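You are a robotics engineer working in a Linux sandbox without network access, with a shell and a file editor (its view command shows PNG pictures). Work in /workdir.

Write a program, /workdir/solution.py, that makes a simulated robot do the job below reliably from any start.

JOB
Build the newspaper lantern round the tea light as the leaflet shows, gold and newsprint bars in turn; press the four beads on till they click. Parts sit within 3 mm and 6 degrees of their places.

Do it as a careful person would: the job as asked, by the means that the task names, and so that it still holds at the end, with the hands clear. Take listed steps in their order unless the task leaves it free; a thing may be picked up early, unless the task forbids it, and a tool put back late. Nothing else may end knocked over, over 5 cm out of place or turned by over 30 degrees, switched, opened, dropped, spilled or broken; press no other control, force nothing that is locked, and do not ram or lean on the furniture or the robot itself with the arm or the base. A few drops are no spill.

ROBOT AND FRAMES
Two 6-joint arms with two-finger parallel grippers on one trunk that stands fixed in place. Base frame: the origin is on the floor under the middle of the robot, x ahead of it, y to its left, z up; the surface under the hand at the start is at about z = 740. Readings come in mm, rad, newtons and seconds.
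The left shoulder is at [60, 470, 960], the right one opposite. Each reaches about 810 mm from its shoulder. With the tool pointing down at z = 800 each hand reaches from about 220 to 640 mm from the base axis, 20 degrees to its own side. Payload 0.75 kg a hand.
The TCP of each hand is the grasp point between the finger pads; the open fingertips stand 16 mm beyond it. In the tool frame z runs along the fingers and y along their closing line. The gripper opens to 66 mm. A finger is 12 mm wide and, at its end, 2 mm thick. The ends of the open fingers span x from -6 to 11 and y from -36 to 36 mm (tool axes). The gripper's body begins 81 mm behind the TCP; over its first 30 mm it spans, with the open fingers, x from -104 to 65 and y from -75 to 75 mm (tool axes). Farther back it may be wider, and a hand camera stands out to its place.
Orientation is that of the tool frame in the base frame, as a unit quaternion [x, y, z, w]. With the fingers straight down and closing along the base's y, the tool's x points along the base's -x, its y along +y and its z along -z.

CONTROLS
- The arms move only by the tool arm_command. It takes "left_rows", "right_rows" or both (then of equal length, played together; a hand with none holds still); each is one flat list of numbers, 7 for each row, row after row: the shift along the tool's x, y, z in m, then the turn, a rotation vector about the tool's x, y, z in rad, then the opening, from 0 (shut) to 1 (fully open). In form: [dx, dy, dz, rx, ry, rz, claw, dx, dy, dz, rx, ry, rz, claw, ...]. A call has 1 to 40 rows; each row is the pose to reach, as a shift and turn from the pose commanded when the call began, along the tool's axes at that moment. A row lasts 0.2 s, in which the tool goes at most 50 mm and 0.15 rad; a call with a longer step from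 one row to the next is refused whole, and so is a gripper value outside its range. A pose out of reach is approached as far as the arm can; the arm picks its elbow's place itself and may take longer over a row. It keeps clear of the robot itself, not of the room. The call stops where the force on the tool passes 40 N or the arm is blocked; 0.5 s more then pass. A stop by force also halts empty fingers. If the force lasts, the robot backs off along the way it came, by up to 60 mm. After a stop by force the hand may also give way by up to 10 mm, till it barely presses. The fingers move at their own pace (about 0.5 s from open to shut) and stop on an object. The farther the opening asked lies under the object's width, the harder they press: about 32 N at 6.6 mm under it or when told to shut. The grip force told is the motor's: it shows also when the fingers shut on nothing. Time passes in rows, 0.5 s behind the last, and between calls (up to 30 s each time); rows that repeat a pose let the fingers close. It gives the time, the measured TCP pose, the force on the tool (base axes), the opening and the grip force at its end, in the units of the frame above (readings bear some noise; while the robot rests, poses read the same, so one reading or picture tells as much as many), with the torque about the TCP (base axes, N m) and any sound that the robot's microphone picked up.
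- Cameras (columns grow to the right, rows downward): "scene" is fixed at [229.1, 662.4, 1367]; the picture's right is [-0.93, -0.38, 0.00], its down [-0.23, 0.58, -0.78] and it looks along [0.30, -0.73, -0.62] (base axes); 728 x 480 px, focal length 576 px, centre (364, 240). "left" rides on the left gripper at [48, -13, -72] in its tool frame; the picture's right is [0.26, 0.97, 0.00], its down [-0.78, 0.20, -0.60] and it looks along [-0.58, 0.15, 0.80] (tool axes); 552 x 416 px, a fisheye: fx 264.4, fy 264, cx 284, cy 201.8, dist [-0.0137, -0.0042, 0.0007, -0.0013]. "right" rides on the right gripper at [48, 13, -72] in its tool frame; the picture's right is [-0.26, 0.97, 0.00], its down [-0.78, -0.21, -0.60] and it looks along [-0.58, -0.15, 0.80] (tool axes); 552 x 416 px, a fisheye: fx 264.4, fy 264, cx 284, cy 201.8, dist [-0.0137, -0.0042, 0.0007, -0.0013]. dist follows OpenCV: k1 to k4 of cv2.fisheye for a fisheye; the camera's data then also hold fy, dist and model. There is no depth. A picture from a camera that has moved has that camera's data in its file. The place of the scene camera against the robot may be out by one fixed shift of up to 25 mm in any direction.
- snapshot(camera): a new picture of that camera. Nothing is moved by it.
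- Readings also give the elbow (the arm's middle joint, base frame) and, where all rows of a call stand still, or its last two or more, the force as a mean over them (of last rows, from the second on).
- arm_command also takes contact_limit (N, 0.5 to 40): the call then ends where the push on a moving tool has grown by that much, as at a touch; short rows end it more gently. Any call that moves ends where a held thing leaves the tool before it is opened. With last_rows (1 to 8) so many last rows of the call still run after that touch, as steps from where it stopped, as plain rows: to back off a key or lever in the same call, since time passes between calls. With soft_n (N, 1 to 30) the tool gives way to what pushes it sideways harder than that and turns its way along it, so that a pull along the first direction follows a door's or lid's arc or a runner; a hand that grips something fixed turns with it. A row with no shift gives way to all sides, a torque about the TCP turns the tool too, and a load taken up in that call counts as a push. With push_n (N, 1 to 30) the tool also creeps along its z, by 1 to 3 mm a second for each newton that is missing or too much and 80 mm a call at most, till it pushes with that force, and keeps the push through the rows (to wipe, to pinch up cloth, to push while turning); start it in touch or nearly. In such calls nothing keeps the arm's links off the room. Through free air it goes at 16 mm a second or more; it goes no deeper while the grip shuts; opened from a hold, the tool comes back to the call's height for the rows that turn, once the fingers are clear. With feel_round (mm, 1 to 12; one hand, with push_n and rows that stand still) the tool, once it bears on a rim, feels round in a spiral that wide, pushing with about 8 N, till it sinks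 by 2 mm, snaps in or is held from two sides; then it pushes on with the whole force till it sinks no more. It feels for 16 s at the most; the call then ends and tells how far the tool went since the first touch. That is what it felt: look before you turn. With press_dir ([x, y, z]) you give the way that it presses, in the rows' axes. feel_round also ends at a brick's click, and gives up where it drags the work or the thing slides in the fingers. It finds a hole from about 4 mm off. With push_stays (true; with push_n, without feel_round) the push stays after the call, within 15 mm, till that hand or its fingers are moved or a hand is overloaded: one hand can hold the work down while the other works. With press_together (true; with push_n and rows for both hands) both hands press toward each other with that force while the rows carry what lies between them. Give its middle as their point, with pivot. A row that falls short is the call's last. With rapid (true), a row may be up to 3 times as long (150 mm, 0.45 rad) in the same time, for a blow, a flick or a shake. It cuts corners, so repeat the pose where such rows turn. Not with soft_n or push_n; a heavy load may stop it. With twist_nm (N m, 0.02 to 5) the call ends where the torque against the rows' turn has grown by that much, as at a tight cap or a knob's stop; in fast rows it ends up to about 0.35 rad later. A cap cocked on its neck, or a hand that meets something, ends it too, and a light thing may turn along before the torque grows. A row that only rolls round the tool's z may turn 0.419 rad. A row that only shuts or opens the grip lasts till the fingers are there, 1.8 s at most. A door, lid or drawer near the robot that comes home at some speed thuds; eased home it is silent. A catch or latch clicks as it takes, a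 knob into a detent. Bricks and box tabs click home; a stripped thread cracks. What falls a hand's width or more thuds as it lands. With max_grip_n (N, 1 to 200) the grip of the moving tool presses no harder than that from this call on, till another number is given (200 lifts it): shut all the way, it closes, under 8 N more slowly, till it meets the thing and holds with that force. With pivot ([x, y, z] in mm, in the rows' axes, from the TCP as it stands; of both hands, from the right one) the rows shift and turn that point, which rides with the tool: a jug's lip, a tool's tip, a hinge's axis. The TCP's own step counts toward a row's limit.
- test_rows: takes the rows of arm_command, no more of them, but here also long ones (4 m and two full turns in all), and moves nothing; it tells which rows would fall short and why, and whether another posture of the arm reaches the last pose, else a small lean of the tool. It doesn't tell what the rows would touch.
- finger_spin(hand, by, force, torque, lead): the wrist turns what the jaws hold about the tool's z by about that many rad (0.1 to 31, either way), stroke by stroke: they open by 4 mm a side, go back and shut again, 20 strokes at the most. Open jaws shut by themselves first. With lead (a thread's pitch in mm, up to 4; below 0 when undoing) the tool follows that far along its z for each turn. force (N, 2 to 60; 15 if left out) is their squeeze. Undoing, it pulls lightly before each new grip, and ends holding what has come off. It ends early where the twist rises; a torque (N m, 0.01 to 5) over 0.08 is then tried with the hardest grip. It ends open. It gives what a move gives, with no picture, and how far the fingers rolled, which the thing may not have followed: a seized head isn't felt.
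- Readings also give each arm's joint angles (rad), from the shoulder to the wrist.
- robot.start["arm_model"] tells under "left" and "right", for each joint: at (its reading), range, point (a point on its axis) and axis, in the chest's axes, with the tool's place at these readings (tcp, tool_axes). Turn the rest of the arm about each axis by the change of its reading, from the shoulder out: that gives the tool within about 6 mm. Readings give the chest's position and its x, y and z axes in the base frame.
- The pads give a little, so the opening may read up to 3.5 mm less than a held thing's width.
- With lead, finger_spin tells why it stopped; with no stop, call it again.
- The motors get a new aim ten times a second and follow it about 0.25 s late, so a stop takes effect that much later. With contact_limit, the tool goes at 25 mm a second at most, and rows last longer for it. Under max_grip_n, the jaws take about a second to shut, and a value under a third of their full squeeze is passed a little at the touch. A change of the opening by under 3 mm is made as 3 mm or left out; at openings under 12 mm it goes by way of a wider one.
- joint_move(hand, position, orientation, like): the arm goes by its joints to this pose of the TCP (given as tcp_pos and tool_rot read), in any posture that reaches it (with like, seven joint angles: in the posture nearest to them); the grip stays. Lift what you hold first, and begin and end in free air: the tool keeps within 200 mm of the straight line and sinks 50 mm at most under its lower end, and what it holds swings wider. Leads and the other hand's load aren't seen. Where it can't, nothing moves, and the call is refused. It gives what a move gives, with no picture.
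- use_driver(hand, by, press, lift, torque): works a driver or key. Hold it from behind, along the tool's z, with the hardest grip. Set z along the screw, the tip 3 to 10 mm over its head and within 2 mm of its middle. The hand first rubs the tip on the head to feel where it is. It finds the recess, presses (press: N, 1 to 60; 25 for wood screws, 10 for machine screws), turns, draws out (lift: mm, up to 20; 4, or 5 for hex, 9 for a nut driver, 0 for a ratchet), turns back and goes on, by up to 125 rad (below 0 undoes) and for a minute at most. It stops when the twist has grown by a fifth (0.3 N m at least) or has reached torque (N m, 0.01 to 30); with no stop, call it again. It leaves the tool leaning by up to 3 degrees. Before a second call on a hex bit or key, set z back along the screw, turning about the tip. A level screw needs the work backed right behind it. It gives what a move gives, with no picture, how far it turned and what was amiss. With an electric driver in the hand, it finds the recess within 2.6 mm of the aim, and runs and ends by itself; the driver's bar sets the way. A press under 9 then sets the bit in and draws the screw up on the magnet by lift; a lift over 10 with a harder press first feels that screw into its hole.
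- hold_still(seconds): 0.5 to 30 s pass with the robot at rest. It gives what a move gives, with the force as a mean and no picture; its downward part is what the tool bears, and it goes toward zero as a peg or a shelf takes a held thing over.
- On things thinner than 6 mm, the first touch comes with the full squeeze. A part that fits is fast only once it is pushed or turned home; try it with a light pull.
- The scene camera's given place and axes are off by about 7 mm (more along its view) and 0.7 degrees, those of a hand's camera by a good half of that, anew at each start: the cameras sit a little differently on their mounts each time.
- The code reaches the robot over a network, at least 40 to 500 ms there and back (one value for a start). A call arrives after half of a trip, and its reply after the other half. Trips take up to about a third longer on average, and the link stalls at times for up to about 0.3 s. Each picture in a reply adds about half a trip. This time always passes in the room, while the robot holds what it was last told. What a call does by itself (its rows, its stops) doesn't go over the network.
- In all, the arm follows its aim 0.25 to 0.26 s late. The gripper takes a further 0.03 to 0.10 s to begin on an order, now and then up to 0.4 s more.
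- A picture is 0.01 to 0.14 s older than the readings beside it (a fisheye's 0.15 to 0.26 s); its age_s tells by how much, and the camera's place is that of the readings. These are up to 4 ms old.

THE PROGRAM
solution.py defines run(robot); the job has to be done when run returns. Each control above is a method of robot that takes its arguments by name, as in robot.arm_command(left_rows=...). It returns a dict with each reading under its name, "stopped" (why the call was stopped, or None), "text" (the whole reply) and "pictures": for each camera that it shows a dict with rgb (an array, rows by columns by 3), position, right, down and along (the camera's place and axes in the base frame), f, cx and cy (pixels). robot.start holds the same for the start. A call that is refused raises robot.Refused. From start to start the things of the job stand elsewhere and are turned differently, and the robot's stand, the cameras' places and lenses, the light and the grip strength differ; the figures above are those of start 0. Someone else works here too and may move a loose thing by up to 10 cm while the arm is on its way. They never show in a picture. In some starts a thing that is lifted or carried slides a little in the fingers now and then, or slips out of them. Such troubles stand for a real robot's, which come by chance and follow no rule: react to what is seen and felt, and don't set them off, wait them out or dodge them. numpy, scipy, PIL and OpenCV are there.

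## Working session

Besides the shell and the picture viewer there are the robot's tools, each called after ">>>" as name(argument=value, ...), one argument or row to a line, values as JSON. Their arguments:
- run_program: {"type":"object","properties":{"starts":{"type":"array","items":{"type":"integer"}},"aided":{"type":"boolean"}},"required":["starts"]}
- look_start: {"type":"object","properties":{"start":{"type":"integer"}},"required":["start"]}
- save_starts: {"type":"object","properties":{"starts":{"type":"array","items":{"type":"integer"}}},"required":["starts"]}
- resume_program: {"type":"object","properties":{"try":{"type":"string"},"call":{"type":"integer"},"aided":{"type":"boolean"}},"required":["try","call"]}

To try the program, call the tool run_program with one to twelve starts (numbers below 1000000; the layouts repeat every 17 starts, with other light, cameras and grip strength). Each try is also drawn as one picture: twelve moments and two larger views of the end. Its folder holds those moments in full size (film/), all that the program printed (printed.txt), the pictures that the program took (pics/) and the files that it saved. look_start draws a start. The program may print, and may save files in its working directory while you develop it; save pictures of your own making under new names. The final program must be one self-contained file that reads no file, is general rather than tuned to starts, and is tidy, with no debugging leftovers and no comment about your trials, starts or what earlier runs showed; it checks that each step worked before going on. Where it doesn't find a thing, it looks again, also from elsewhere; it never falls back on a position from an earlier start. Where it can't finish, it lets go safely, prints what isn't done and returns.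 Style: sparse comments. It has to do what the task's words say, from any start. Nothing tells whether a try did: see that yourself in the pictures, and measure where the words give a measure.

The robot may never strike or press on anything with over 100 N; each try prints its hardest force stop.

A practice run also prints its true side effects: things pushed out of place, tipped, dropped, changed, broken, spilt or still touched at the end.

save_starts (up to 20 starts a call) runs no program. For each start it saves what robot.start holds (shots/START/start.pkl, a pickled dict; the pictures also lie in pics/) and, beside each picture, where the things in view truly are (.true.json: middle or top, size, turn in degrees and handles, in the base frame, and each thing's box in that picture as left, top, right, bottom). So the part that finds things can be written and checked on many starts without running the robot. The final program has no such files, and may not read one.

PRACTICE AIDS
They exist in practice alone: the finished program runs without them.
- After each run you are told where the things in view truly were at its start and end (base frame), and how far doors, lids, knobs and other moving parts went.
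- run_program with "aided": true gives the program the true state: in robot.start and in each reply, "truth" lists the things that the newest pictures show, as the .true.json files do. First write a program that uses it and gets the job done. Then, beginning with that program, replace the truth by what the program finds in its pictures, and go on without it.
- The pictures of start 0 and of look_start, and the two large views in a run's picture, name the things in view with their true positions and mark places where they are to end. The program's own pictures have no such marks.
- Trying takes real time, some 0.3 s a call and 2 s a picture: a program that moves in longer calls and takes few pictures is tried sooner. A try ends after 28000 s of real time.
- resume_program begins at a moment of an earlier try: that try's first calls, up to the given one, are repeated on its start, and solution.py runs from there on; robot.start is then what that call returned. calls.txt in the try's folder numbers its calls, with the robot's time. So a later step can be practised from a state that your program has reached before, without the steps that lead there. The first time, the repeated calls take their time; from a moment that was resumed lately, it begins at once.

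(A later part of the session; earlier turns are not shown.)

```bash
cd /workdir; cat src/a_base.py src/b_solids.py src/c_models.py src/d_view.py
```

```text
"""Builds the newspaper lantern: tea light, four layers of bars, crown, four beads.

The hand cameras do all the seeing: outlines of solid models are fitted to their pictures, which
tells where the parts are and how far each arm truly is from its readings. Units are mm and rad.
"""
import re
from contextlib import suppress
from functools import partial
from itertools import product
from operator import itemgetter

import cv2
import numpy as np
from scipy.ndimage import gaussian_filter1d
from scipy.optimize import linear_sum_assignment
from scipy.spatial import ConvexHull, cKDTree
from scipy.spatial.distance import cdist
from scipy.spatial.transform import Rotation

TAU = 2 * np.pi
UP = np.array([0.0, 0.0, 1.0])
first = itemgetter(0)
log = print  # DEV


# ---------------------------------------------------------------- rigid motions

def rot(vector):
    return Rotation.from_rotvec(vector).as_matrix()


def rotvec(matrix):
    return Rotation.from_matrix(matrix[:3, :3]).as_rotvec()


def rx(a):
    c, s = np.cos(a), np.sin(a)
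    return np.array([[1, 0, 0], [0, c, -s], [0, s, c]])


def ry(a):
    c, s = np.cos(a), np.sin(a)
    return np.array([[c, 0, s], [0, 1, 0], [-s, 0, c]])


def rz(a):
    c, s = np.cos(a), np.sin(a)
    return np.array([[c, -s, 0], [s, c, 0], [0, 0, 1]])


def pose(turn=None, place=(0, 0, 0)):
    m = np.eye(4)
    if turn is not None:
        m[:3, :3] = turn
    m[:3, 3] = place
    return m


def shift(x=0.0, y=0.0, z=0.0):
    return pose(None, (x, y, z))


def inv(m):
    return pose(m[:3, :3].T, -m[:3, :3].T @ m[:3, 3])


def carry(m, points):
    return np.asarray(points, float) @ m[:3, :3].T + m[:3, 3]


def twist(m):
    return np.r_[m[:3, 3], rotvec(m)]


def untwist(t):
    return pose(rot(t[3:]), t[:3])


def unit(v):
    v = np.asarray(v, float)
    return v / np.maximum(np.linalg.norm(v, axis=-1, keepdims=True), 1e-12)


def swing(a, b):
    """The least turn that takes direction a to direction b."""
    axis = np.cross(a, b)
    if np.linalg.norm(axis) < 1e-9:
        axis = np.cross(a, np.roll(a, 1) + [0.3, 0, 0])
    return rot(unit(axis) * np.arccos(np.clip(np.dot(unit(a), unit(b)), -1, 1)))


def yaw_of(m):
    return np.arctan2(m[1, 0], m[0, 0])


def roll_of(m):
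    return np.arctan2(m[2, 1], m[2, 2])


def tilt_of(m):
    return np.arccos(np.clip(m[2, 2], -1, 1))


def wrap(angle, period=TAU):
    return (angle + period / 2) % period - period / 2


# ---------------------------------------------------------------- solids

class Cylinder:
    def __init__(self, start, end, radius, stuff, rims=True):
        start, end = np.array(start, float), np.array(end, float)
        self.centre, self.axis = (start + end) / 2, unit(end - start)
        self.half, self.radius = np.linalg.norm(end - start) / 2, radius
        self.stuff, self.rims = stuff, rims
        self.bound = np.hypot(self.half, radius)

    def hit(self, origin, rays):
        o = origin - self.centre
        oz, dz = o @ self.axis, rays @ self.axis
        dz = np.where(np.abs(dz) < 1e-9, 1e-9, dz)
        a = np.maximum(1 - dz * dz, 1e-12)
        b = rays @ o - oz * dz
        disc = b * b - a * (o @ o - oz * oz - self.radius ** 2)
        root = np.sqrt(np.maximum(disc, 0))
        t0, t1 = (-self.half - oz) / dz, (self.half - oz) / dz
        near = np.maximum((-b - root) / a, np.minimum(t0, t1))
        far = np.minimum((-b + root) / a, np.maximum(t0, t1))
        return np.where((disc > 0) & (near < far) & (near > 0), near, np.inf)

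    def outline(self, eye, step):
        o = eye - self.centre
        height = o @ self.axis
        flat = o - height * self.axis
        away = np.linalg.norm(flat)
        e1 = unit(flat) if away > 1e-6 else swing(UP, self.axis)[:, 0]
        e2 = np.cross(self.axis, e1)
        cos = min(self.radius / max(away, 1e-6), 1.0)
        points, tangents = [np.zeros((0, 3))], [np.zeros((0, 3))]
        if cos < 1:
            count = max(1, int(2 * self.half * away / (o @ o) / step))
            along = ((np.arange(count) + 0.5) / count * 2 - 1)[:, None] * self.half * self.axis
            for sign in (-1, 1):
                points.append(along + self.radius * (cos * e1 + sign * np.sqrt(1 - cos * cos) * e2))
                tangents.append(np.tile(self.axis, (count, 1)))
        if self.rims:
            count = max(8, int(TAU * self.radius / np.linalg.norm(o) / step))
            angles = (np.arange(count)[:, None] + 0.5) * TAU / count
            for sign in (-1, 1):
                a = angles[(np.cos(angles[:, 0]) > cos) != (sign * height > self.half)]
                points.append(self.radius * (np.cos(a) * e1 + np.sin(a) * e2) + sign * self.half * self.axis)
                tangents.append(np.cos(a) * e2 - np.sin(a) * e1)
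        return np.vstack(points) + self.centre, np.vstack(tangents)


class Ball:
    def __init__(self, centre, radius, stuff):
        self.centre, self.bound, self.stuff = np.array(centre, float), radius, stuff

    def hit(self, origin, rays):
        o = origin - self.centre
        b = rays @ o
        disc = b * b - o @ o + self.bound ** 2
        near = -b - np.sqrt(np.maximum(disc, 0))
        return np.where((disc > 0) & (near > 0), near, np.inf)

    def outline(self, eye, step):
        e1, e2, toward = swing(UP, eye - self.centre).T
        sin = min(self.bound / np.linalg.norm(eye - self.centre), 0.99)
        count = max(12, int(TAU * sin / step))
        a = np.arange(count)[:, None] * TAU / count
        rim = np.sqrt(1 - sin * sin) * (np.cos(a) * e1 + np.sin(a) * e2) + sin * toward
        return self.centre + self.bound * rim, np.cos(a) * e2 - np.sin(a) * e1


class Spot:
    """The dark mouth of a hole."""

    def __init__(self, centre, normal, radius):
        self.centre, self.axes, self.bound, self.stuff = np.array(centre, float), swing(UP, normal), radius, HOLE

    def hit(self, origin, rays):
        o, normal = origin - self.centre, self.axes[:, 2]
        depth = -(o @ normal) / np.minimum(rays @ normal, -1e-9)
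        return np.where((depth > 0) & (np.linalg.norm(o + depth[:, None] * rays, axis=1) < self.bound), depth - 0.1, np.inf)

    def outline(self, eye, step):
        e1, e2, normal = self.axes.T
        a = np.arange(10 if unit(eye - self.centre) @ normal > 0.4 else 0)[:, None] * TAU / 10
        return self.centre + self.bound * (np.cos(a) * e1 + np.sin(a) * e2), np.cos(a) * e2 - np.sin(a) * e1


class Hull:
    def __init__(self, corners, stuff):
        corners = np.array(corners, float)
        hull = ConvexHull(corners)
        self.corners, self.centre, self.stuff, self.planes = corners, corners.mean(0), stuff, hull.equations
        self.bound = np.linalg.norm(corners - self.centre, axis=1).max()
        self.edges = [(i, j, corners[np.delete(face, k)])
                      for i, face in enumerate(hull.simplices)
                      for k, j in enumerate(hull.neighbors[i]) if i < j]

    def hit(self, origin, rays):
        slope = rays @ self.planes[:, :3].T
        slope = np.where(np.abs(slope) < 1e-9, 1e-9, slope)
        t = -(self.planes[:, :3] @ origin + self.planes[:, 3]) / slope
        near, far = np.where(slope < 0, t, -np.inf).max(1), np.where(slope > 0, t, np.inf).min(1)
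        return np.where((near < far) & (near > 0), near, np.inf)

    def outline(self, eye, step):
        front = self.planes[:, :3] @ eye + self.planes[:, 3] > 0
        points, tangents = [np.zeros((0, 3))], [np.zeros((0, 3))]
        for i, j, (a, b) in self.edges:
            if front[i] != front[j]:
                share = np.linspace(0, 1, 33)
                rays = unit(a + share[:, None] * (b - a) - eye)
                swept = np.r_[0, np.cumsum(np.linalg.norm(np.diff(rays, axis=0), axis=1))]
                count = int(swept[-1] / step)
                share = np.interp((np.arange(count) + 0.5) / max(count, 1) * swept[-1], swept, share)
                points.append(a + share[:, None] * (b - a))
                tangents.append(np.tile(unit(b - a), (count, 1)))
        return np.vstack(points), np.vstack(tangents)


def box(xs, ys, zs, stuff):
    return Hull([(x, y, z) for x in xs for y in ys for z in zs], stuff)


def hoop(radius, thickness, z, stuff, count=20):
    a = np.arange(count + 1) * TAU / count
    p = np.c_[radius * np.cos(a), radius * np.sin(a), np.full(count + 1, z)]
    return [Cylinder(p[i], p[i + 1], thickness / 2, stuff, rims=False) for i in range(count)]


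def cast(bodies, origin, rays):
    """Depth, stuff and body index of what each ray meets first. A body is (solids, pose)."""
    depth = np.full(len(rays), np.inf)
    stuff, which = np.full(len(rays), UNKNOWN), np.full(len(rays), -1)
    for index, (solids, place) in enumerate(bodies):
        o, d = carry(inv(place), origin), rays @ place[:3, :3]
        for solid in solids:
            to = solid.centre - o
            near = np.flatnonzero(to @ to - np.maximum(d @ to, 0) ** 2 < solid.bound ** 2)
            if len(near):
                t = solid.hit(o, d[near])
                closer = t < depth[near]
                near = near[closer]
                depth[near], stuff[near], which[near] = t[closer], solid.stuff, index
    return depth, stuff, which


# ---------------------------------------------------------------- the things

BLUE, TABLE, BROWN, DOWEL, GOLD, NEWS, RED, GREEN, WHITE, BLACK, HOLE, UNKNOWN = range(12)
# Looks of each stuff against the blue board: log(R/G), log(B/G), log(G).
LOOKS = np.array([(0, 0, 0), (0.36, -0.44, 0.27), (0.59, -0.5, -0.37), (0.4, -0.48, -0.04),
                  (0.41, -0.52, -0.15), (0.25, -0.23, 0.06), (0.8, -0.04, -0.7), (-0.58, -0.68, -0.2),
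                  (0.23, -0.22, 0.37), (0.28, -0.24, -1.12), (0.38, -0.45, -1.3), (0.33, -0.38, 0.2)])

BOARD_THICK = 12.0
FOOT_HALF, FOOT_TOP = 60.0, 18.0
SPAN, POST_RADIUS, POST_TOP = 42.0, 2.5, 91.0
EYE_RADIUS, BAR_HEIGHT, BEAD_RADIUS = 10.0, 14.0, 9.0
POSTS = np.array([(x, y) for x in (-SPAN, SPAN) for y in (-SPAN, SPAN)])

# The site frame lies on the board's top under the middle of the foot, x along the board's short side.
TABLE_TOP = [box((-400, 500), (-700, 700), (-40, -BOARD_THICK), TABLE)]
BOARD = [box((-160, 120), (-280, 280), (-0.5, 0), BLUE)]
FOOT = ([box((-FOOT_HALF, FOOT_HALF), (-FOOT_HALF, FOOT_HALF), (0, FOOT_TOP), BROWN)]
        + [Cylinder((x, y, FOOT_TOP), (x, y, POST_TOP - POST_RADIUS), POST_RADIUS, DOWEL, rims=False) for x, y in POSTS]
        + [Ball((x, y, POST_TOP - POST_RADIUS), POST_RADIUS, DOWEL) for x, y in POSTS]
        + hoop(23, 4.5, FOOT_TOP + 2, GOLD))
PEGS = [Cylinder((*p, 0), (*p, 10), 3.3, DOWEL) for a in (-64, 64) for b in (-35, 35) for p in ((a, b), (b, a))]


def finger(side, sections):
    return Hull([(x, side * y, z) for z, xs, ys in sections for x in xs for y in ys], BLACK)


FINGER_END = [(16, (-0.4, 9.4), (0, 0.8)), (-30, (-16.4, 19.1), (4.3, 20.1))]
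FINGER_ROOT = [(-30.5, (-17, 18), (4.4, 20)), (-46, (-22, 30), (5, 24)), (-56, (-24, 32), (5, 24)), (-80, (-20, 22), (5, 24))]
FINGERS = {side: [finger(side, FINGER_END), finger(side, FINGER_ROOT)] for side in (-1, 1)}


def finger_bodies(tool, width):
    return [(FINGERS[side], tool @ shift(y=side * width / 2)) for side in (-1, 1)]


# ---------------------------------------------------------------- pictures

GREENNESS = np.float32([-0.45, 1, -0.55])


def blur(image, sigma):
    return cv2.GaussianBlur(np.float32(image), (0, 0), sigma)


class View:
    """A fisheye picture with the camera's pose in the site frame."""

    def __init__(self, picture, camera):
        self.camera = camera
        self.focal = np.array([picture['f'], picture.get('fy', picture['f'])], float)
        self.centre = np.array([picture['cx'], picture['cy']], float)
        self.dist = np.array(picture['dist'], float)
        self.rgb = np.asarray(picture['rgb'], np.float32)
        logs = np.log(blur(self.rgb, 0.6) + 4)
        self.looks = np.dstack([logs[..., 0] - logs[..., 1], logs[..., 2] - logs[..., 1], logs[..., 1]])
        lit = self.looks[::3, ::3][self.looks[::3, ::3, 2] > 4.2]
        blueness = lit[:, 1] - lit[:, 0]
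        self.blue = np.median(lit[blueness > np.percentile(blueness, 97) - 0.12], 0)
        red, blue, level = (self.blue + LOOKS).T
        self.colours = np.exp(level[:, None] + np.c_[red, 0 * red, blue])
        self.level, self.maps = self.looks[..., 2] - self.blue[2], {}
        # Greenness is blind to white highlights; its shade is that of the light which falls on a green thing.
        balanced = np.float32(self.rgb / self.colours[WHITE] * self.colours[WHITE, 1])
        self.green, self.shade = balanced @ GREENNESS, np.log(np.maximum(balanced ** 2.2 @ GREENNESS, 0) + 200) / 2.2
        gripper = np.uint8((self.level < -0.55) & (self.likeness(BLACK, 0.15) > 0.3))
        self.free = 1 - np.float32(cv2.dilate(cv2.morphologyEx(gripper, cv2.MORPH_OPEN, np.ones((15, 15))), np.ones((11, 11))))

    def likeness(self, stuff, tolerance):
        return np.exp(-0.5 * np.sum((self.looks[..., :2] - self.blue[:2] - LOOKS[stuff, :2]) ** 2, -1) / tolerance ** 2)

    def evidence(self, kind):
        """How much each pixel looks like a kind of part. Gold differs from the table's wood by its fine grain."""
        if kind not in self.maps:
            stuffs = {solid.stuff for solid in kind.shape}
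            found = [self.likeness(stuff, tolerance) for stuff, tolerance in
                     ((NEWS, 0.1), (WHITE, 0.1), (GREEN, 0.3), (RED, 0.25)) if stuff in stuffs]
            if kind.shape[0].stuff == GOLD:
                golden = cv2.erode(self.likeness(GOLD, 0.16), np.ones((3, 3))) ** 3 + 1e-4
                mean = blur(self.level * golden, 2.5) / blur(golden, 2.5)
                grain = blur(np.abs(self.level - mean) * golden, 1.5) / blur(golden, 1.5)
                found.append(self.likeness(GOLD, 0.16) * np.clip((grain - 0.015) / 0.04, 0, 1))
            lit = 1 if kind in (BEAD, CROWN) else np.clip((blur(self.level, 1) + 0.95) / 0.4, 0, 1)
            self.maps[kind] = blur(np.max(found, 0) * lit, 1.2)
        return self.maps[kind]

    def pixels(self, rays):
        d = rays @ self.camera[:3, :3]
        r = np.maximum(np.hypot(d[..., 0], d[..., 1]), 1e-9)
        angle = np.arctan2(r, d[..., 2])
        bent = angle * np.polyval(np.r_[self.dist[::-1], 1], np.minimum(angle, 1.4) ** 2)
        return self.centre + self.focal * d[..., :2] * (bent / r)[..., None]

    def project(self, points):
        return self.pixels(np.asarray(points, float) - self.camera[:3, 3])

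    def shows(self, pixels, margin=2):
        size = np.array(self.rgb.shape[1::-1])
        return (np.all((pixels > margin) & (pixels < size - 1 - margin), -1)
                & (np.linalg.norm(pixels - self.centre, axis=-1) < 0.98 * self.focal[0] - margin))

    @staticmethod
    def sample(image, pixels):
        grid = np.ascontiguousarray(pixels, np.float32)
        return cv2.remap(np.float32(image), grid, None, cv2.INTER_LINEAR, borderMode=cv2.BORDER_REPLICATE)


class Edges:
    """The outline points of a body that a view should show, and how well each offset across them fits."""

    CHROMA = np.array([1.0, 1.0, 0.35])
    STEP = 0.5

    def __init__(self, view, solids, place, others, reach, spacing=4.0):
        eye, focal = view.camera[:3, 3], view.focal[0]
        local = carry(inv(place), eye)
        points, outs, inner = [], [], []
        for solid in solids:
            p, tangent = solid.outline(local, spacing / focal)
            out = unit(np.cross(p - local, tangent))
            points.append(p)
            outs.append(out * np.sign(np.sum(out * (p - solid.centre), 1))[:, None])
            inner.append(np.full(len(p), solid.stuff))
        points, outs, inner = carry(place, np.vstack(points)), np.vstack(outs) @ place[:3, :3].T, np.hstack(inner)
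        keep = view.shows(view.project(points), 4)
        points, outs, inner = points[keep], outs[keep], inner[keep]
        far, rays = np.linalg.norm(points - eye, axis=1), unit(points - eye)
        sides = np.cross(rays, outs)
        probes = [(1, 0), (3, 0), (-1.5, 0), (1.5, 2.5), (1.5, -2.5)]
        probes = unit(np.vstack([rays + (a * outs + b * sides) / focal for a, b in probes]))
        depth, stuff, which = (a.reshape(5, -1) for a in cast([(solids, place)] + others, eye, probes))
        outer = stuff[0]
        contrast = (LOOKS[outer] - LOOKS[inner]) * self.CHROMA
        beyond = np.where(inner == HOLE, which == 0, (depth > far - 1) | (stuff == TABLE))
        keep = (np.all(beyond[[0, 1, 3, 4]], 0) & (stuff[1] == outer)
                & (which[2] == 0) & (stuff[2] == inner) & (np.linalg.norm(contrast, axis=1) > 0.13))
        self.points, self.outs, self.inner, self.outer = points[keep], outs[keep], inner[keep], outer[keep]
        self.scale, contrast = focal / far[keep], contrast[keep]
        self.offsets = np.arange(-reach - 4, reach + 4.1, self.STEP)
        self.score = np.zeros((keep.sum(), len(self.offsets)))
        if not keep.any():
            return
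        lines = rays[keep, None] + outs[keep, None] * self.offsets[:, None] / focal
        grids = [view.pixels(lines + k * sides[keep, None] / focal) for k in (-1.3, 0, 1.3)]
        looks = sum(view.sample(view.looks, grid) for grid in grids) / 3 * self.CHROMA
        size = np.linalg.norm(contrast, axis=1)[:, None]
        slope = gaussian_filter1d(np.einsum('nsc,nc->ns', looks, contrast), 2, 1, order=1) / size ** 2
        self.score = np.clip(slope * 7.5, 0, 1.3) * view.shows(grids[1])
        # For the exact place, a mix of the channels that is blind to the shading of the inner stuff.
        inside, outside = view.colours[self.inner], view.colours[self.outer]
        blind = outside - unit(inside) * np.sum(outside * unit(inside), 1)[:, None]
        distinct = np.linalg.norm(blind, axis=1) > 0.07 * np.linalg.norm(outside, axis=1)
        mix = np.where((distinct & (self.inner < BLACK))[:, None], blind, outside - inside)
        profile = np.einsum('nsc,nc->ns', sum(view.sample(view.rgb, grid) for grid in grids), mix)
        self.sharp = np.maximum(gaussian_filter1d(profile, 2, 1, order=1), 0)
        self.trust = np.minimum(size[:, 0] / 0.45, 1) ** 2

    def peaks(self, expected, width):
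        """The best edge near each expected offset, and its strength."""
        rows = np.arange(len(self.score))
        top = np.zeros_like(self.score)
        top[:, 1:-1] = self.score[:, 1:-1] * ((self.score[:, 1:-1] >= self.score[:, :-2])
                                              & (self.score[:, 1:-1] >= self.score[:, 2:]))
        k = np.argmax(np.minimum(top, 0.8) * np.exp(-0.5 * ((self.offsets - expected[:, None]) / (2 * width)) ** 2), 1)
        strength = np.minimum(top[rows, k], 0.8) / 0.8
        near = np.exp(-0.5 * ((np.arange(len(self.offsets)) - k[:, None]) / 4.0) ** 2)
        k = np.clip(np.argmax(self.sharp * near * (self.score > 0.1), 1), 1, len(self.offsets) - 2)
        a, b, c = (self.sharp[rows, k + i] for i in (-1, 0, 1))
        fine = np.clip((a - c) / np.minimum(2 * (a - 2 * b + c), -1e-6), -1, 1)
        return self.offsets[k] + self.STEP * fine, strength


class Fit:
    """A body's pose fitted to views. Its spread holds for shifts and turns of a frame (hinge) fixed in the body."""

    def __init__(self, sights, guess, spread, reaches=(10, 4), prior=None, hinge=np.eye(4)):
        prior = guess if prior is None else prior
        self.spread = np.diag(np.square(spread)) if np.ndim(spread) == 1 else spread
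        stiffness = np.linalg.inv(self.spread)
        self.place, self.cover, self.count = guess, 0.0, 0
        for reach in reaches:
            self.edges = [Edges(view, solids, self.place, others, reach) for view, solids, others in sights]
            edges = [e for e in self.edges if len(e.points)]
            if not edges:
                self.cover, self.count = 0.0, 0
                return
            back = inv(self.place @ hinge)
            points = carry(back, np.vstack([e.points for e in edges]))
            outs = np.vstack([e.outs for e in edges]) @ back[:3, :3].T
            slopes = np.c_[outs, np.cross(points, outs)] * np.hstack([e.scale for e in edges])[:, None]
            trust = np.hstack([e.trust for e in edges])
            cuts = np.cumsum([len(e.points) for e in edges])[:-1]
            pull, move = twist(back @ prior @ hinge), np.zeros(6)
            for width in np.geomspace(reach * 0.6, max(0.7, reach / 8), 7):
                expected = slopes @ move
                found, strength = np.hstack([e.peaks(x, width) for e, x in zip(edges, np.split(expected, cuts))])
                weight = trust * strength ** 2 / (1 + ((found - expected) / width) ** 2) ** 2 / (1 + width ** 2)
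                normal = slopes.T @ (slopes * weight[:, None]) + stiffness
                move = np.linalg.solve(normal, slopes.T @ (weight * found) + stiffness @ pull)
            self.place = self.place @ hinge @ untwist(move) @ inv(hinge)
            self.misses = found - slopes @ move
            self.good = (np.abs(self.misses) < 1.5) & (strength > 0.4)
            self.count, self.spread = int(self.good.sum()), np.linalg.inv(normal)
            self.cover = float(trust @ self.good / trust.sum())
```

```bash
cd /workdir; cat src/e_arm.py src/f_room.py src/g_kinds.py
```

```text
# ---------------------------------------------------------------- arms

UPPER_ARM, ELBOW_BEND, FOREARM, HAND = 305.85, 0.196, 300.0, 199.7
LOWEST = np.array([-2.9, -1.7, 0.55, -2.9, 0.3, -2.9])
HIGHEST = np.array([2.9, 1.15, 2.9, 2.9, 2.1, 2.9])
DOWN = ry(np.pi)
GAPE = 66.0
# How far the command must lead each joint against friction and sag: when it falls and when it rises.
LEADS = np.array([[-2.5, -54, -13, -2, -3, -2], [2.5, -6, -1, 2, 3, 2]]) / 1000
STIFFNESS = np.array([200, 200, 200, 60, 60, 20])  # N m per rad


def forward(side, q):
    """The tool's pose in the base frame. side is 1 for the left arm and -1 for the right."""
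    turret = rz(-side * q[0])
    forearm = turret @ ry(q[1] + q[2])
    tool = forearm @ rz(-side * q[3]) @ ry(q[4]) @ rz(-side * q[5])
    wrist = (60, side * 470, 960) + UPPER_ARM * turret @ ry(q[1] + ELBOW_BEND)[:, 2] + FOREARM * forearm[:, 2]
    return pose(tool, wrist + HAND * tool[:, 2])


def backward(side, tools):
    """Joint angles for one pose or many, elbow up; a pose out of reach gives a straight elbow."""
    x, y, z = np.moveaxis(tools[..., :3, 3] - HAND * tools[..., :3, 2] - (60, side * 470, 960), -1, 0)
    heading, out = np.arctan2(y, x), np.hypot(x, y)
    bend = np.arccos(np.clip((out ** 2 + z ** 2 - UPPER_ARM ** 2 - FOREARM ** 2) / (2 * UPPER_ARM * FOREARM), -1, 1))
    lean = np.arctan2(out, z) - np.arctan2(FOREARM * np.sin(bend), UPPER_ARM + FOREARM * np.cos(bend))
    ch, sh, c, s = (a[..., None] for a in (np.cos(heading), np.sin(heading), np.cos(lean + bend), np.sin(lean + bend)))
    ahead = ch * tools[..., 0, :3] + sh * tools[..., 1, :3]
    across = ch * tools[..., 1, :3] - sh * tools[..., 0, :3]
    under, along = c * ahead - s * tools[..., 2, :3], s * ahead + c * tools[..., 2, :3]
    return np.stack([-side * heading, lean - ELBOW_BEND, bend + ELBOW_BEND,
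                     -side * np.arctan2(across[..., 2], under[..., 2]), np.arccos(np.clip(along[..., 2], -1, 1)),
                     -side * np.arctan2(along[..., 1], -along[..., 0])], -1)


def slopes_of(function, values):
    """How a pose changes, in its own frame, with each of the values it depends on."""
    back = inv(function(values))
    return np.array([twist(back @ function(values + step)) for step in np.eye(len(values)) * 1e-5]).T / 1e-5


def between(a, b, share):
    return pose(a[:3, :3] @ rot(share * rotvec(inv(a) @ b)), a[:3, 3] + share * (b[:3, 3] - a[:3, 3]))


def raised(tools, rise):
    """Tool poses drawn back as steeply as the slot between the fingers allows."""
    across, tools = tools[..., :3, 1], tools.copy()
    tools[..., :3, 3] += rise * unit(UP - across * across[..., 2:])
    return tools


class Gauge:
    """Kalman filter for an arm's errors: its stand, joint zeros, tool, and a rest that fades as the arm moves."""

    REST = np.square([1.0, 1.0, 1.0, 0.005, 0.005, 0.005])

    def __init__(self, side, site):
        self.side, self.site, self.anchor = side, site, np.zeros(6)
        self.errors = np.zeros(24)
        self.spread = np.diag(np.r_[np.square([25, 25, 8, 0.01, 0.01, 0.1, 0.02, 0.02, 0.03, 0.05, 0.05, 0.05,
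                                               1.5, 1.5, 1.5, 0.008, 0.008, 0.008]), self.REST])

    def fade(self, q):
        return np.exp(-np.linalg.norm((q - self.anchor) * [2, 2, 2, 1, 1, 0.7]))

    def tool(self, q, errors=None):
        """The true tool pose in the site frame at these joint readings."""
        e = self.errors if errors is None else errors
        return (untwist(e[:6]) @ inv(self.site) @ forward(self.side, q + e[6:12])
                @ untwist(e[12:18] + self.fade(q) * e[18:]))

    def joints(self, tools, rest=0.0):
        e = self.errors
        return backward(self.side, self.site @ inv(untwist(e[:6])) @ tools @ inv(untwist(e[12:18] + rest * e[18:]))) - e[6:12]

    def exact_joints(self, tool):
        return self.joints(tool, self.fade(self.joints(tool)))

    def doubt(self, q):
        """Moves the filter to these readings and gives the spread of the tool's pose there."""
        keep = np.r_[np.ones(18), np.full(6, self.fade(q))]
        self.errors, self.anchor = self.errors * keep, q
        self.spread = self.spread * np.outer(keep, keep) + np.diag(np.r_[np.zeros(18), self.REST * (1.03 - keep[-1] ** 2)])
        slopes = slopes_of(lambda e: self.tool(q, e), self.errors)
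        return slopes @ self.spread @ slopes.T

    def learn(self, q, tool, spread):
        """Takes in the pose and spread that a picture gave, starting from doubt(q)."""
        slopes = slopes_of(lambda e: self.tool(q, e), self.errors)
        before = slopes @ self.spread @ slopes.T
        gain = self.spread @ slopes.T @ np.linalg.inv(before)
        for _ in range(3):
            self.errors = self.errors + gain @ twist(inv(self.tool(q)) @ tool)
        self.spread = self.spread - gain @ (before - spread) @ gain.T


class Hand:
    """An arm with its gripper and camera. Poses are true ones, in the site frame."""

    def __init__(self, robot, name):
        self.robot, self.name, self.side = robot, name, 1 if name == 'left' else -1
        self.gauge, self.opening, self.clicked = Gauge(self.side, pose()), GAPE, False
        self.read(robot.start)
        self.mount = self.told_mount = inv(forward(self.side, self.q)) @ camera_of(robot.start['pictures'][name])
        self.aim, self.trim, self.synced, self.load = self.q, np.zeros(6), False, None

    def read(self, reply):
        self.reply, self.stopped, self.width = reply, reply['stopped'], reply[self.name + '_width']
        self.listen(reply)
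        told = pose(Rotation.from_quat(reply[self.name + '_tool_rot']).as_matrix(), reply[self.name + '_tcp_pos'])
        q = np.delete(reply[self.name + '_joint angles'], 2)
        weights = np.array([0.01, 0.01, 0.01, 1, 1, 1])
        slopes = slopes_of(lambda j: forward(self.side, j), q) * weights[:, None]
        rest = twist(inv(forward(self.side, q)) @ told) * weights
        self.q = q + np.linalg.solve(slopes.T @ slopes + np.eye(6), slopes.T @ rest)

    def listen(self, reply):
        self.clicked |= bool(re.search('heard.*(snap|click)', reply['text']))

    @property
    def tool(self):
        return self.gauge.tool(self.q)

    def snapshot(self):
        self.listen(reply := self.robot.snapshot(camera=self.name))
        picture = reply['pictures'][self.name]
        self.q = backward(self.side, camera_of(picture) @ inv(self.told_mount))
        return picture

    def take(self, part, hold, grasp):
        self.load, part.hand, part.hold, part.grasp = part, self, hold, grasp

    def let_go(self):
        part, self.load = self.load, None
        part.rest, part.hand = part.place, None

    def sync(self):
        if not self.synced:
            self.jump(self.q)

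    def jump(self, q):
        """Goes to joint readings by an absolute move, after which the commanded pose is known."""
        goal = forward(self.side, q)
        self.read(self.robot.joint_move(hand=self.name, position=goal[:3, 3].tolist(),
                                        orientation=Rotation.from_matrix(goal[:3, :3]).as_quat().tolist(),
                                        like=np.insert(q, 2, 0).tolist()))
        self.aim, self.synced = q, not self.stopped

    def send(self, aims, **options):
        """Plays commanded joint angles as rows; False if the robot stopped on the way."""
        goals, last = [], forward(self.side, self.aim)
        for aim in aims:
            goal = forward(self.side, aim)
            step = twist(inv(last) @ goal)
            count = int(max(np.linalg.norm(step[:3]) / 48, np.linalg.norm(step[3:]) / 0.145)) + 1
            goals += [between(last, goal, (i + 1) / count) for i in range(count)]
            last = goal
        for start in range(0, len(goals), 40):
            back, batch = inv(forward(self.side, self.aim)), goals[start:start + 40]
            rows = [np.r_[twist(back @ goal) / [1000, 1000, 1000, 1, 1, 1], self.opening / GAPE] for goal in batch]
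            self.read(self.robot.arm_command(**{self.name + '_rows': np.ravel(rows).tolist()}, **options))
            self.aim = backward(self.side, batch[-1])
            if self.stopped:
                self.aim, self.synced = self.q, False
                return False
        return True

    def follow(self, path, **options):
        """Takes the joint readings along a path, leading each joint by its friction."""
        aims, last, aim = [], self.q, self.aim
        for q in path:
            moving = np.abs(q - last) > 0.001
            aim = np.where(moving, q + self.trim + np.where(q > last, LEADS[1], LEADS[0]), aim)
            last = np.where(moving, q, last)
            aims.append(aim)
        return self.send(aims, **options)

    def straight(self, start, goal, step):
        move = twist(inv(start) @ goal)
        count = int(max(np.linalg.norm(move[:3]), 300 * np.linalg.norm(move[3:])) / step) + 1
        return [self.gauge.exact_joints(between(start, goal, (i + 1) / count)) for i in range(count)]

    def line(self, goal, step=30.0, **options):
        return self.follow(self.straight(self.tool, goal, step), **options)

    def settle(self, goal, point, within=(0.6, 0.6, 2.0), tries=4):
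        """Comes down to a pose, again and again if need be, each joint always from the same side."""
        for attempt in range(tries):
            q, above = self.gauge.exact_joints(goal), raised(goal, 9)
            away = self.gauge.exact_joints(above) - q
            away = np.where(away < 0, -1, 1) * np.maximum(np.abs(away), [0.004, 0.012, 0.01, 0.008, 0.008, 0.008])
            away[1] = -abs(away[1])
            path = self.straight(self.tool, above, 15)[:-1] + [q + away * s for s in (1, 1, 0.75, 0.5, 0.25, 0)]
            if not self.follow(path):
                return False
            miss = carry(self.tool, point) - carry(goal, point)
            log('    settle', miss)
            self.trim += self.steps_for(-np.clip(miss, -4, 4) * (0.8 if attempt == 0 else 0.5), point)
            level = unit(goal[:3, 1] * [1, 1, 0])
            if np.all(np.abs([miss @ np.cross(level, UP), miss @ level, miss[2]]) < within):
                return True
        return False

    def slopes(self, point):
        """How a point of the tool moves, and how the tool turns, in the site's axes with each joint."""
        slopes = slopes_of(lambda q: self.gauge.tool(q) @ shift(*point), self.q)
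        return np.vstack([self.tool[:3, :3] @ slopes[:3], self.tool[:3, :3] @ slopes[3:]])

    def steps_for(self, move, point):
        slopes = self.slopes(point) * np.array([1, 1, 1, 100, 100, 100])[:, None]
        return np.linalg.solve(slopes.T @ slopes + 400 * np.eye(6), slopes.T @ np.r_[move, 0, 0, 0])

    def grip(self, opening, **options):
        self.opening = float(np.clip(opening, 0, GAPE))
        rows = [0.0] * 6 + [self.opening / GAPE]
        self.read(self.robot.arm_command(**{self.name + '_rows': rows}, **options))


def camera_of(picture):
    axes = Rotation.from_matrix(np.c_[picture['right'], picture['down'], picture['along']]).as_matrix()
    return pose(axes, picture['position'])


# ---------------------------------------------------------------- room to move

def balls(points, radius):
    points = np.vstack(points)
    return np.c_[points, np.full(len(points), radius)]


def circle(radius, count, x=0.0, y=0.0, z=0.0):
    a = np.arange(count) * TAU / count
    return np.c_[x + radius * np.cos(a), y + radius * np.sin(a), np.full(count, z)]


def rim(xs, ys, z):
    corners = np.array([(xs[i], ys[j], z) for i, j in ((0, 0), (0, 1), (1, 1), (1, 0), (0, 0))])
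    return [np.linspace(a, b, int(np.linalg.norm(b - a) / 7)) for a, b in zip(corners, corners[1:])]


def moved(place, bulk):
    return np.c_[carry(place, bulk[:, :3]), bulk[:, 3]]


FITTINGS = np.vstack([
    balls([np.linspace((*p, FOOT_TOP), (*p, POST_TOP - POST_RADIUS), 16) for p in POSTS], POST_RADIUS),
    balls([peg.centre + 2 * UP for peg in PEGS], 3.5),
    balls([(x, y, 3) for x in (20, 80) for y in (-180, -240)], 3),
    balls(rim((-58, 58), (-58, 58), FOOT_TOP - 2) + [circle(23, 24, z=FOOT_TOP + 2)], 2)])
TOWER = [box((-52, 52), (-52, 52), (0, POST_TOP), BROWN)]
BOARD_RIM = balls(rim((-158, 118), (-278, 278), -2), 2)

PALM = [box((-20, 20), (-76, 76), (-105, -81), BLACK), box((20, 65), (-28, 28), (-105, -74), BLACK),
        box((-120, -20), (-22, 22), (-140, -95), BLACK), box((-42, 32), (-35, 35), (-230, -105), BLACK)]
ARM_BULK = np.vstack([balls([(0, y, z) for y in (-30, 30) for z in (5, -25, -55)], 28),
                      balls([(0, y, -95) for y in (-55, 0, 55)] + [(x, 0, -105) for x in (-95, -50, 40)], 36),
                      balls([(0, 0, z) for z in (-140, -180, -220)], 45)])
TIP = np.array([4.5, 0.0, 16.0])


def beyond_board(x, y):
    return np.maximum(np.abs(x + 20) - 140, np.abs(y) - 280)


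def beyond_foot(x, y):
    return np.maximum(np.abs(x), np.abs(y)) - FOOT_HALF


def floor_height(x, y):
    return np.where(beyond_foot(x, y) < 0, FOOT_TOP, np.where(beyond_board(x, y) < 0, 0, -BOARD_THICK))


def gripper_gap(tools, width, bulk):
    """How far the gripper stays from a set of balls, for each of many tool poses. Its far parts get a margin."""
    hulls = [(hull, side * width / 2, margin) for side in (-1, 1) for hull, margin in zip(FINGERS[side], (0, 2))]
    hulls += [(hull, 0, 8) for hull in PALM]
    local = (bulk[None, :, :3] - tools[:, None, :3, 3]) @ tools[:, :3, :3]
    gap = np.full(len(tools), 80.0)
    for hull, y, margin in hulls:
        points = local - (0, y, 0)
        row, column = np.nonzero(np.sum((points - hull.centre) ** 2, 2) < (hull.bound + 35 + bulk[:, 3]) ** 2)
        away = (points[row, column] @ hull.planes[:, :3].T + hull.planes[:, 3]).max(1)
        np.minimum.at(gap, row, away - bulk[column, 3] - margin)
    return gap


def ground_gap(tools, width, wall):
    """How far the gripper stays above the work and before the leaflet, whose foot is at x = wall or beyond."""
    corners = np.vstack([hull.corners + (0, side * width / 2, 0) for side in (-1, 1) for hull in FINGERS[side]]
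                        + [hull.corners for hull in PALM])
    x, y, z = np.moveaxis(corners @ tools[:, :3, :3].transpose(0, 2, 1) + tools[:, None, :3, 3], -1, 0)
    # Fingertips may go near the ground; the palm may not.
    allowance = np.where(corners[:, 2] > 0, 4, np.where(corners[:, 2] < -70, -4, 0))
    return np.minimum(z - floor_height(x, y) + allowance, (wall + 0.7 * (z + BOARD_THICK) - x) * 0.8).min(1)


def load_gap(places, load, bulk):
    """How far a part stays from a set of balls, for each of many poses."""
    points = load[:, :3] @ places[:, :3, :3].transpose(0, 2, 1) + places[:, None, :3, 3]
    away, index = cKDTree(bulk[:, :3]).query(points, k=2)
    return ((away - bulk[index, 3]).min(2) - load[:, 3]).min(1)


def strain(q):
    """A cost for postures in which the arm is inexact: elbow or wrist nearly straight."""
    cost = ((np.maximum(1.0 - q[..., 2], 0) / 0.2) ** 2 + (np.maximum(0.8 - q[..., 4], 0) / 0.25) ** 2
            + 0.04 * (q[..., 3] ** 2 + q[..., 5] ** 2))
    return np.where(np.all((q > LOWEST) & (q < HIGHEST), -1), cost, np.inf)


# ---------------------------------------------------------------- the parts

def sphere(count):
    """Directions spread evenly all round."""
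    z, a = 1 - (2 * np.arange(count) + 1) / count, np.arange(count) * 2.39996
    return np.c_[np.sqrt(1 - z * z) * np.cos(a), np.sqrt(1 - z * z) * np.sin(a), z]


def grip_at(x, depth, tilt, heading=0.0):
    """The tool's pose on a part, with the lower corner of the fingertips at that depth."""
    return pose(rz(heading) @ ry(tilt) @ DOWN, (x, 0, depth + 4.9 * abs(np.sin(tilt)))) @ shift(*-TIP)


class Hold:
    """A way to hold parts.

    widths: the least and the most that the gripper reads in it; wide, loose: the openings to come down over a
    part and to let it go; grips: tool poses on the part, each with its cost.
    """

    def __init__(self, widths, wide, loose, grips):
        self.widths, self.wide, self.loose = widths, wide, loose
        self.grips, self.fees = (np.array(a) for a in zip(*grips))


class Kind:
    """What all parts of one sort share.

    period: the turn after which it looks the same, 0 if it is round; under: from its origin down to its underside;
    mouth: the height at which it meets its place; clear: the agreement with pictures that leaves no doubt;
    holds: the first is for building, the others only for setting it down elsewhere.
    """

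    def __init__(self, name, count, shape, bulk, period, under, mouth, clear, holds):
        self.name, self.count, self.shape, self.bulk, self.period = name, count, shape, bulk, period
        self.under, self.mouth, self.clear, self.holds, self.hold = under, mouth, clear, holds, holds[0]
        self.turns = np.array([pose(rz(a)) for a in np.arange(0, TAU - 0.01, period or TAU / 24)])
        if period:
            self.turns = np.vstack([self.turns, self.turns @ pose(rx(np.pi))])
        self.holes = [solid for solid in shape if solid.stuff == HOLE]
        many = np.repeat(bulk, 100 // len(bulk) + 1, 0)
        ways = sphere(len(many))[np.arange(len(many)) * 37 % len(many)]
        skin, halo = many[:, :3] + 0.75 * many[:, 3:] * ways, many[:, :3] + (many[:, 3:] + 11) * unit(ways * (1, 1, 0))
        halo = halo[(cdist(halo, bulk[:, :3]) - bulk[:, 3]).min(1) > 8]
        self.probes = np.vstack([skin, halo])
        self.signs = np.r_[np.full(len(skin), 1 / len(skin)), np.full(len(halo), -0.6 / len(halo))]


TILTS = np.arange(-0.9, 0.65, 0.1)
BY_RODS = Hold((3, 6), 19, 12,
               [(grip_at(x, depth, tilt), (x / 22) ** 2 + (tilt / 0.6) ** 2 + (depth + 5))
                for depth in (-5, -2.5) for x in (-18, -9, 0, 9, 18) for tilt in TILTS if abs(x - 16 * np.tan(tilt)) < 22])
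ASKEW = Hold((3, 13.5), 24, 22,
             [(pose(rx(side * roll)) @ grip_at(x, -4.5, tilt), (x / 22) ** 2 + (tilt / 0.6) ** 2 + fee)
              for roll, fee in ((0, 0), (0.25, 0.5), (0.5, 2), (1.05, 0), (1.2, 0.5), (1.35, 2), (1.55, 6))
              for side in (-1, 1) for x in (-14, 0, 14) for tilt in TILTS[1::2] if abs(x - 16 * np.tan(tilt)) < 22])
BY_EYE = Hold((15, 22), 33, 28,
              [(grip_at(x, -4.5, tilt, heading), 1 + (heading / 0.8) ** 2 + (tilt / 0.6) ** 2)
               for x in (-SPAN, SPAN) for heading in np.arange(-0.9, 1, 0.3) for tilt in TILTS[1::2]])


def bar_kind(name, stuff):
    shape = ([Cylinder((x, 0, -6.7), (x, 0, 6.7), EYE_RADIUS, stuff) for x in (-SPAN, SPAN)]
             + [Cylinder((-33, 0, z), (33, 0, z), 2.95, stuff, rims=False) for z in (-3.3, 3.3)]
             + [Spot((x, 0, 6.7 * side), side * UP, 3.4) for x in (-SPAN, SPAN) for side in (-1, 1)])
    bulk = balls([circle(6.5, 8, x, 0, z) for x in (-SPAN, SPAN) for z in (-3.5, 3.5)]
                 + [np.linspace((-30, 0, z), (30, 0, z), 11) for z in (-3.5, 3.5)], 3.5)
    return Kind(name, 4, shape, bulk, np.pi, 7, POST_TOP, 0.62, (BY_RODS, ASKEW, BY_EYE))


GOLD_BAR, NEWS_BAR = bar_kind('gold bar', GOLD), bar_kind('newsprint bar', NEWS)
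BARS = (GOLD_BAR, NEWS_BAR)
CROWN = Kind('crown', 1,
             [Cylinder((x, y, -4), (x, y, 4), EYE_RADIUS, GOLD) for x, y in POSTS]
             + [Cylinder((*p * 0.58, 0), (*p * 0.85, 0), 3, GOLD, rims=False) for p in POSTS]
             + hoop(32.5, 4, -2, RED) + hoop(32.5, 4, 2, RED),
             np.vstack([balls([circle(6, 8, *p) for p in POSTS], 4), balls([circle(32.5, 40, z=z) for z in (-2, 2)], 2),
                        balls([(*p * s, 0) for p in POSTS for s in (0.64, 0.72, 0.8)], 3)]),
             np.pi / 2, 4, POST_TOP, 0.4,
             [Hold((1.5, 5.5), 18, 10,
                   [(pose(rz(a)) @ grip_at(32.5, -3.3, tilt, heading), (a / 0.5) ** 2 + (tilt / 0.4) ** 2)
                    for a in (-0.35, 0, 0.35) for heading in (-np.pi / 2, np.pi / 2) for tilt in TILTS[1::2]])])
LIGHT = Kind('tea light', 1,
             [Cylinder((0, 0, 0), (0, 0, 18), 19, WHITE), Cylinder((0, 0, 18), (0, 0, 34), 3, GOLD, rims=False)],
             balls([circle(15, 16, z=4), circle(15, 16, z=14), circle(8, 8, z=14), (0, 0, 24), (0, 0, 32)], 4),
             0, 0, FOOT_TOP + 4.5, 0.55,
             [Hold((32, 39), 51, 44, [(grip_at(0, 7, tilt), (tilt / 0.5) ** 2) for tilt in TILTS])])
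BY_SIDES = Hold((12, 19), 28, 23, [(pose(ry(tilt) @ DOWN) @ shift(-TIP[0], 0, -13), min((tilt / 0.7) ** 2, 3 * abs(tilt)))
                                   for tilt in np.arange(-3.15, 3.1, 0.15)])
ANYHOW = Hold((12, 19), 25, 23,
              [(pose(rz(a) @ rx(roll) @ ry(tilt) @ DOWN) @ shift(x - TIP[0], 0, depth - 16),
                3.5 + 0.4 * abs(x) - 0.7 * depth + roll ** 2)
               for a in (0, TAU / 48) for roll in np.arange(-0.45, 0.5, 0.15) for tilt in np.arange(-0.9, 0.95, 0.15)
               for x in (-2.5, 0, 2.5) for depth in (1.5, 3)])
BEAD = Kind('bead', 4, [Ball((0, 0, 0), BEAD_RADIUS, GREEN)], balls([(0, 0, 0)], BEAD_RADIUS),
            0, 7, POST_TOP, 0.44, (BY_SIDES, ANYHOW))
KINDS = (CROWN, LIGHT, NEWS_BAR, GOLD_BAR, BEAD)


class Part:
    def __init__(self, kind):
        self.kind, self.rest, self.views, self.sides = kind, pose(), [], []
        self.hand = self.hold = self.grasp = self.goal = self.seat = self.giver = None
        self.handled = self.misses = self.presses = 0
        self.studied = self.plain = self.steady = self.clicked = self.done = False

    @property
    def place(self):
        return self.hand.tool @ self.grasp if self.hand else self.rest

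    @place.setter
    def place(self, place):
        self.rest = place
        if self.hand:
            self.grasp = inv(self.hand.tool) @ place

    @property
    def body(self):
        return self.kind.shape, self.place

    @property
    def bulk(self):
        return moved(self.place, self.kind.bulk)
```

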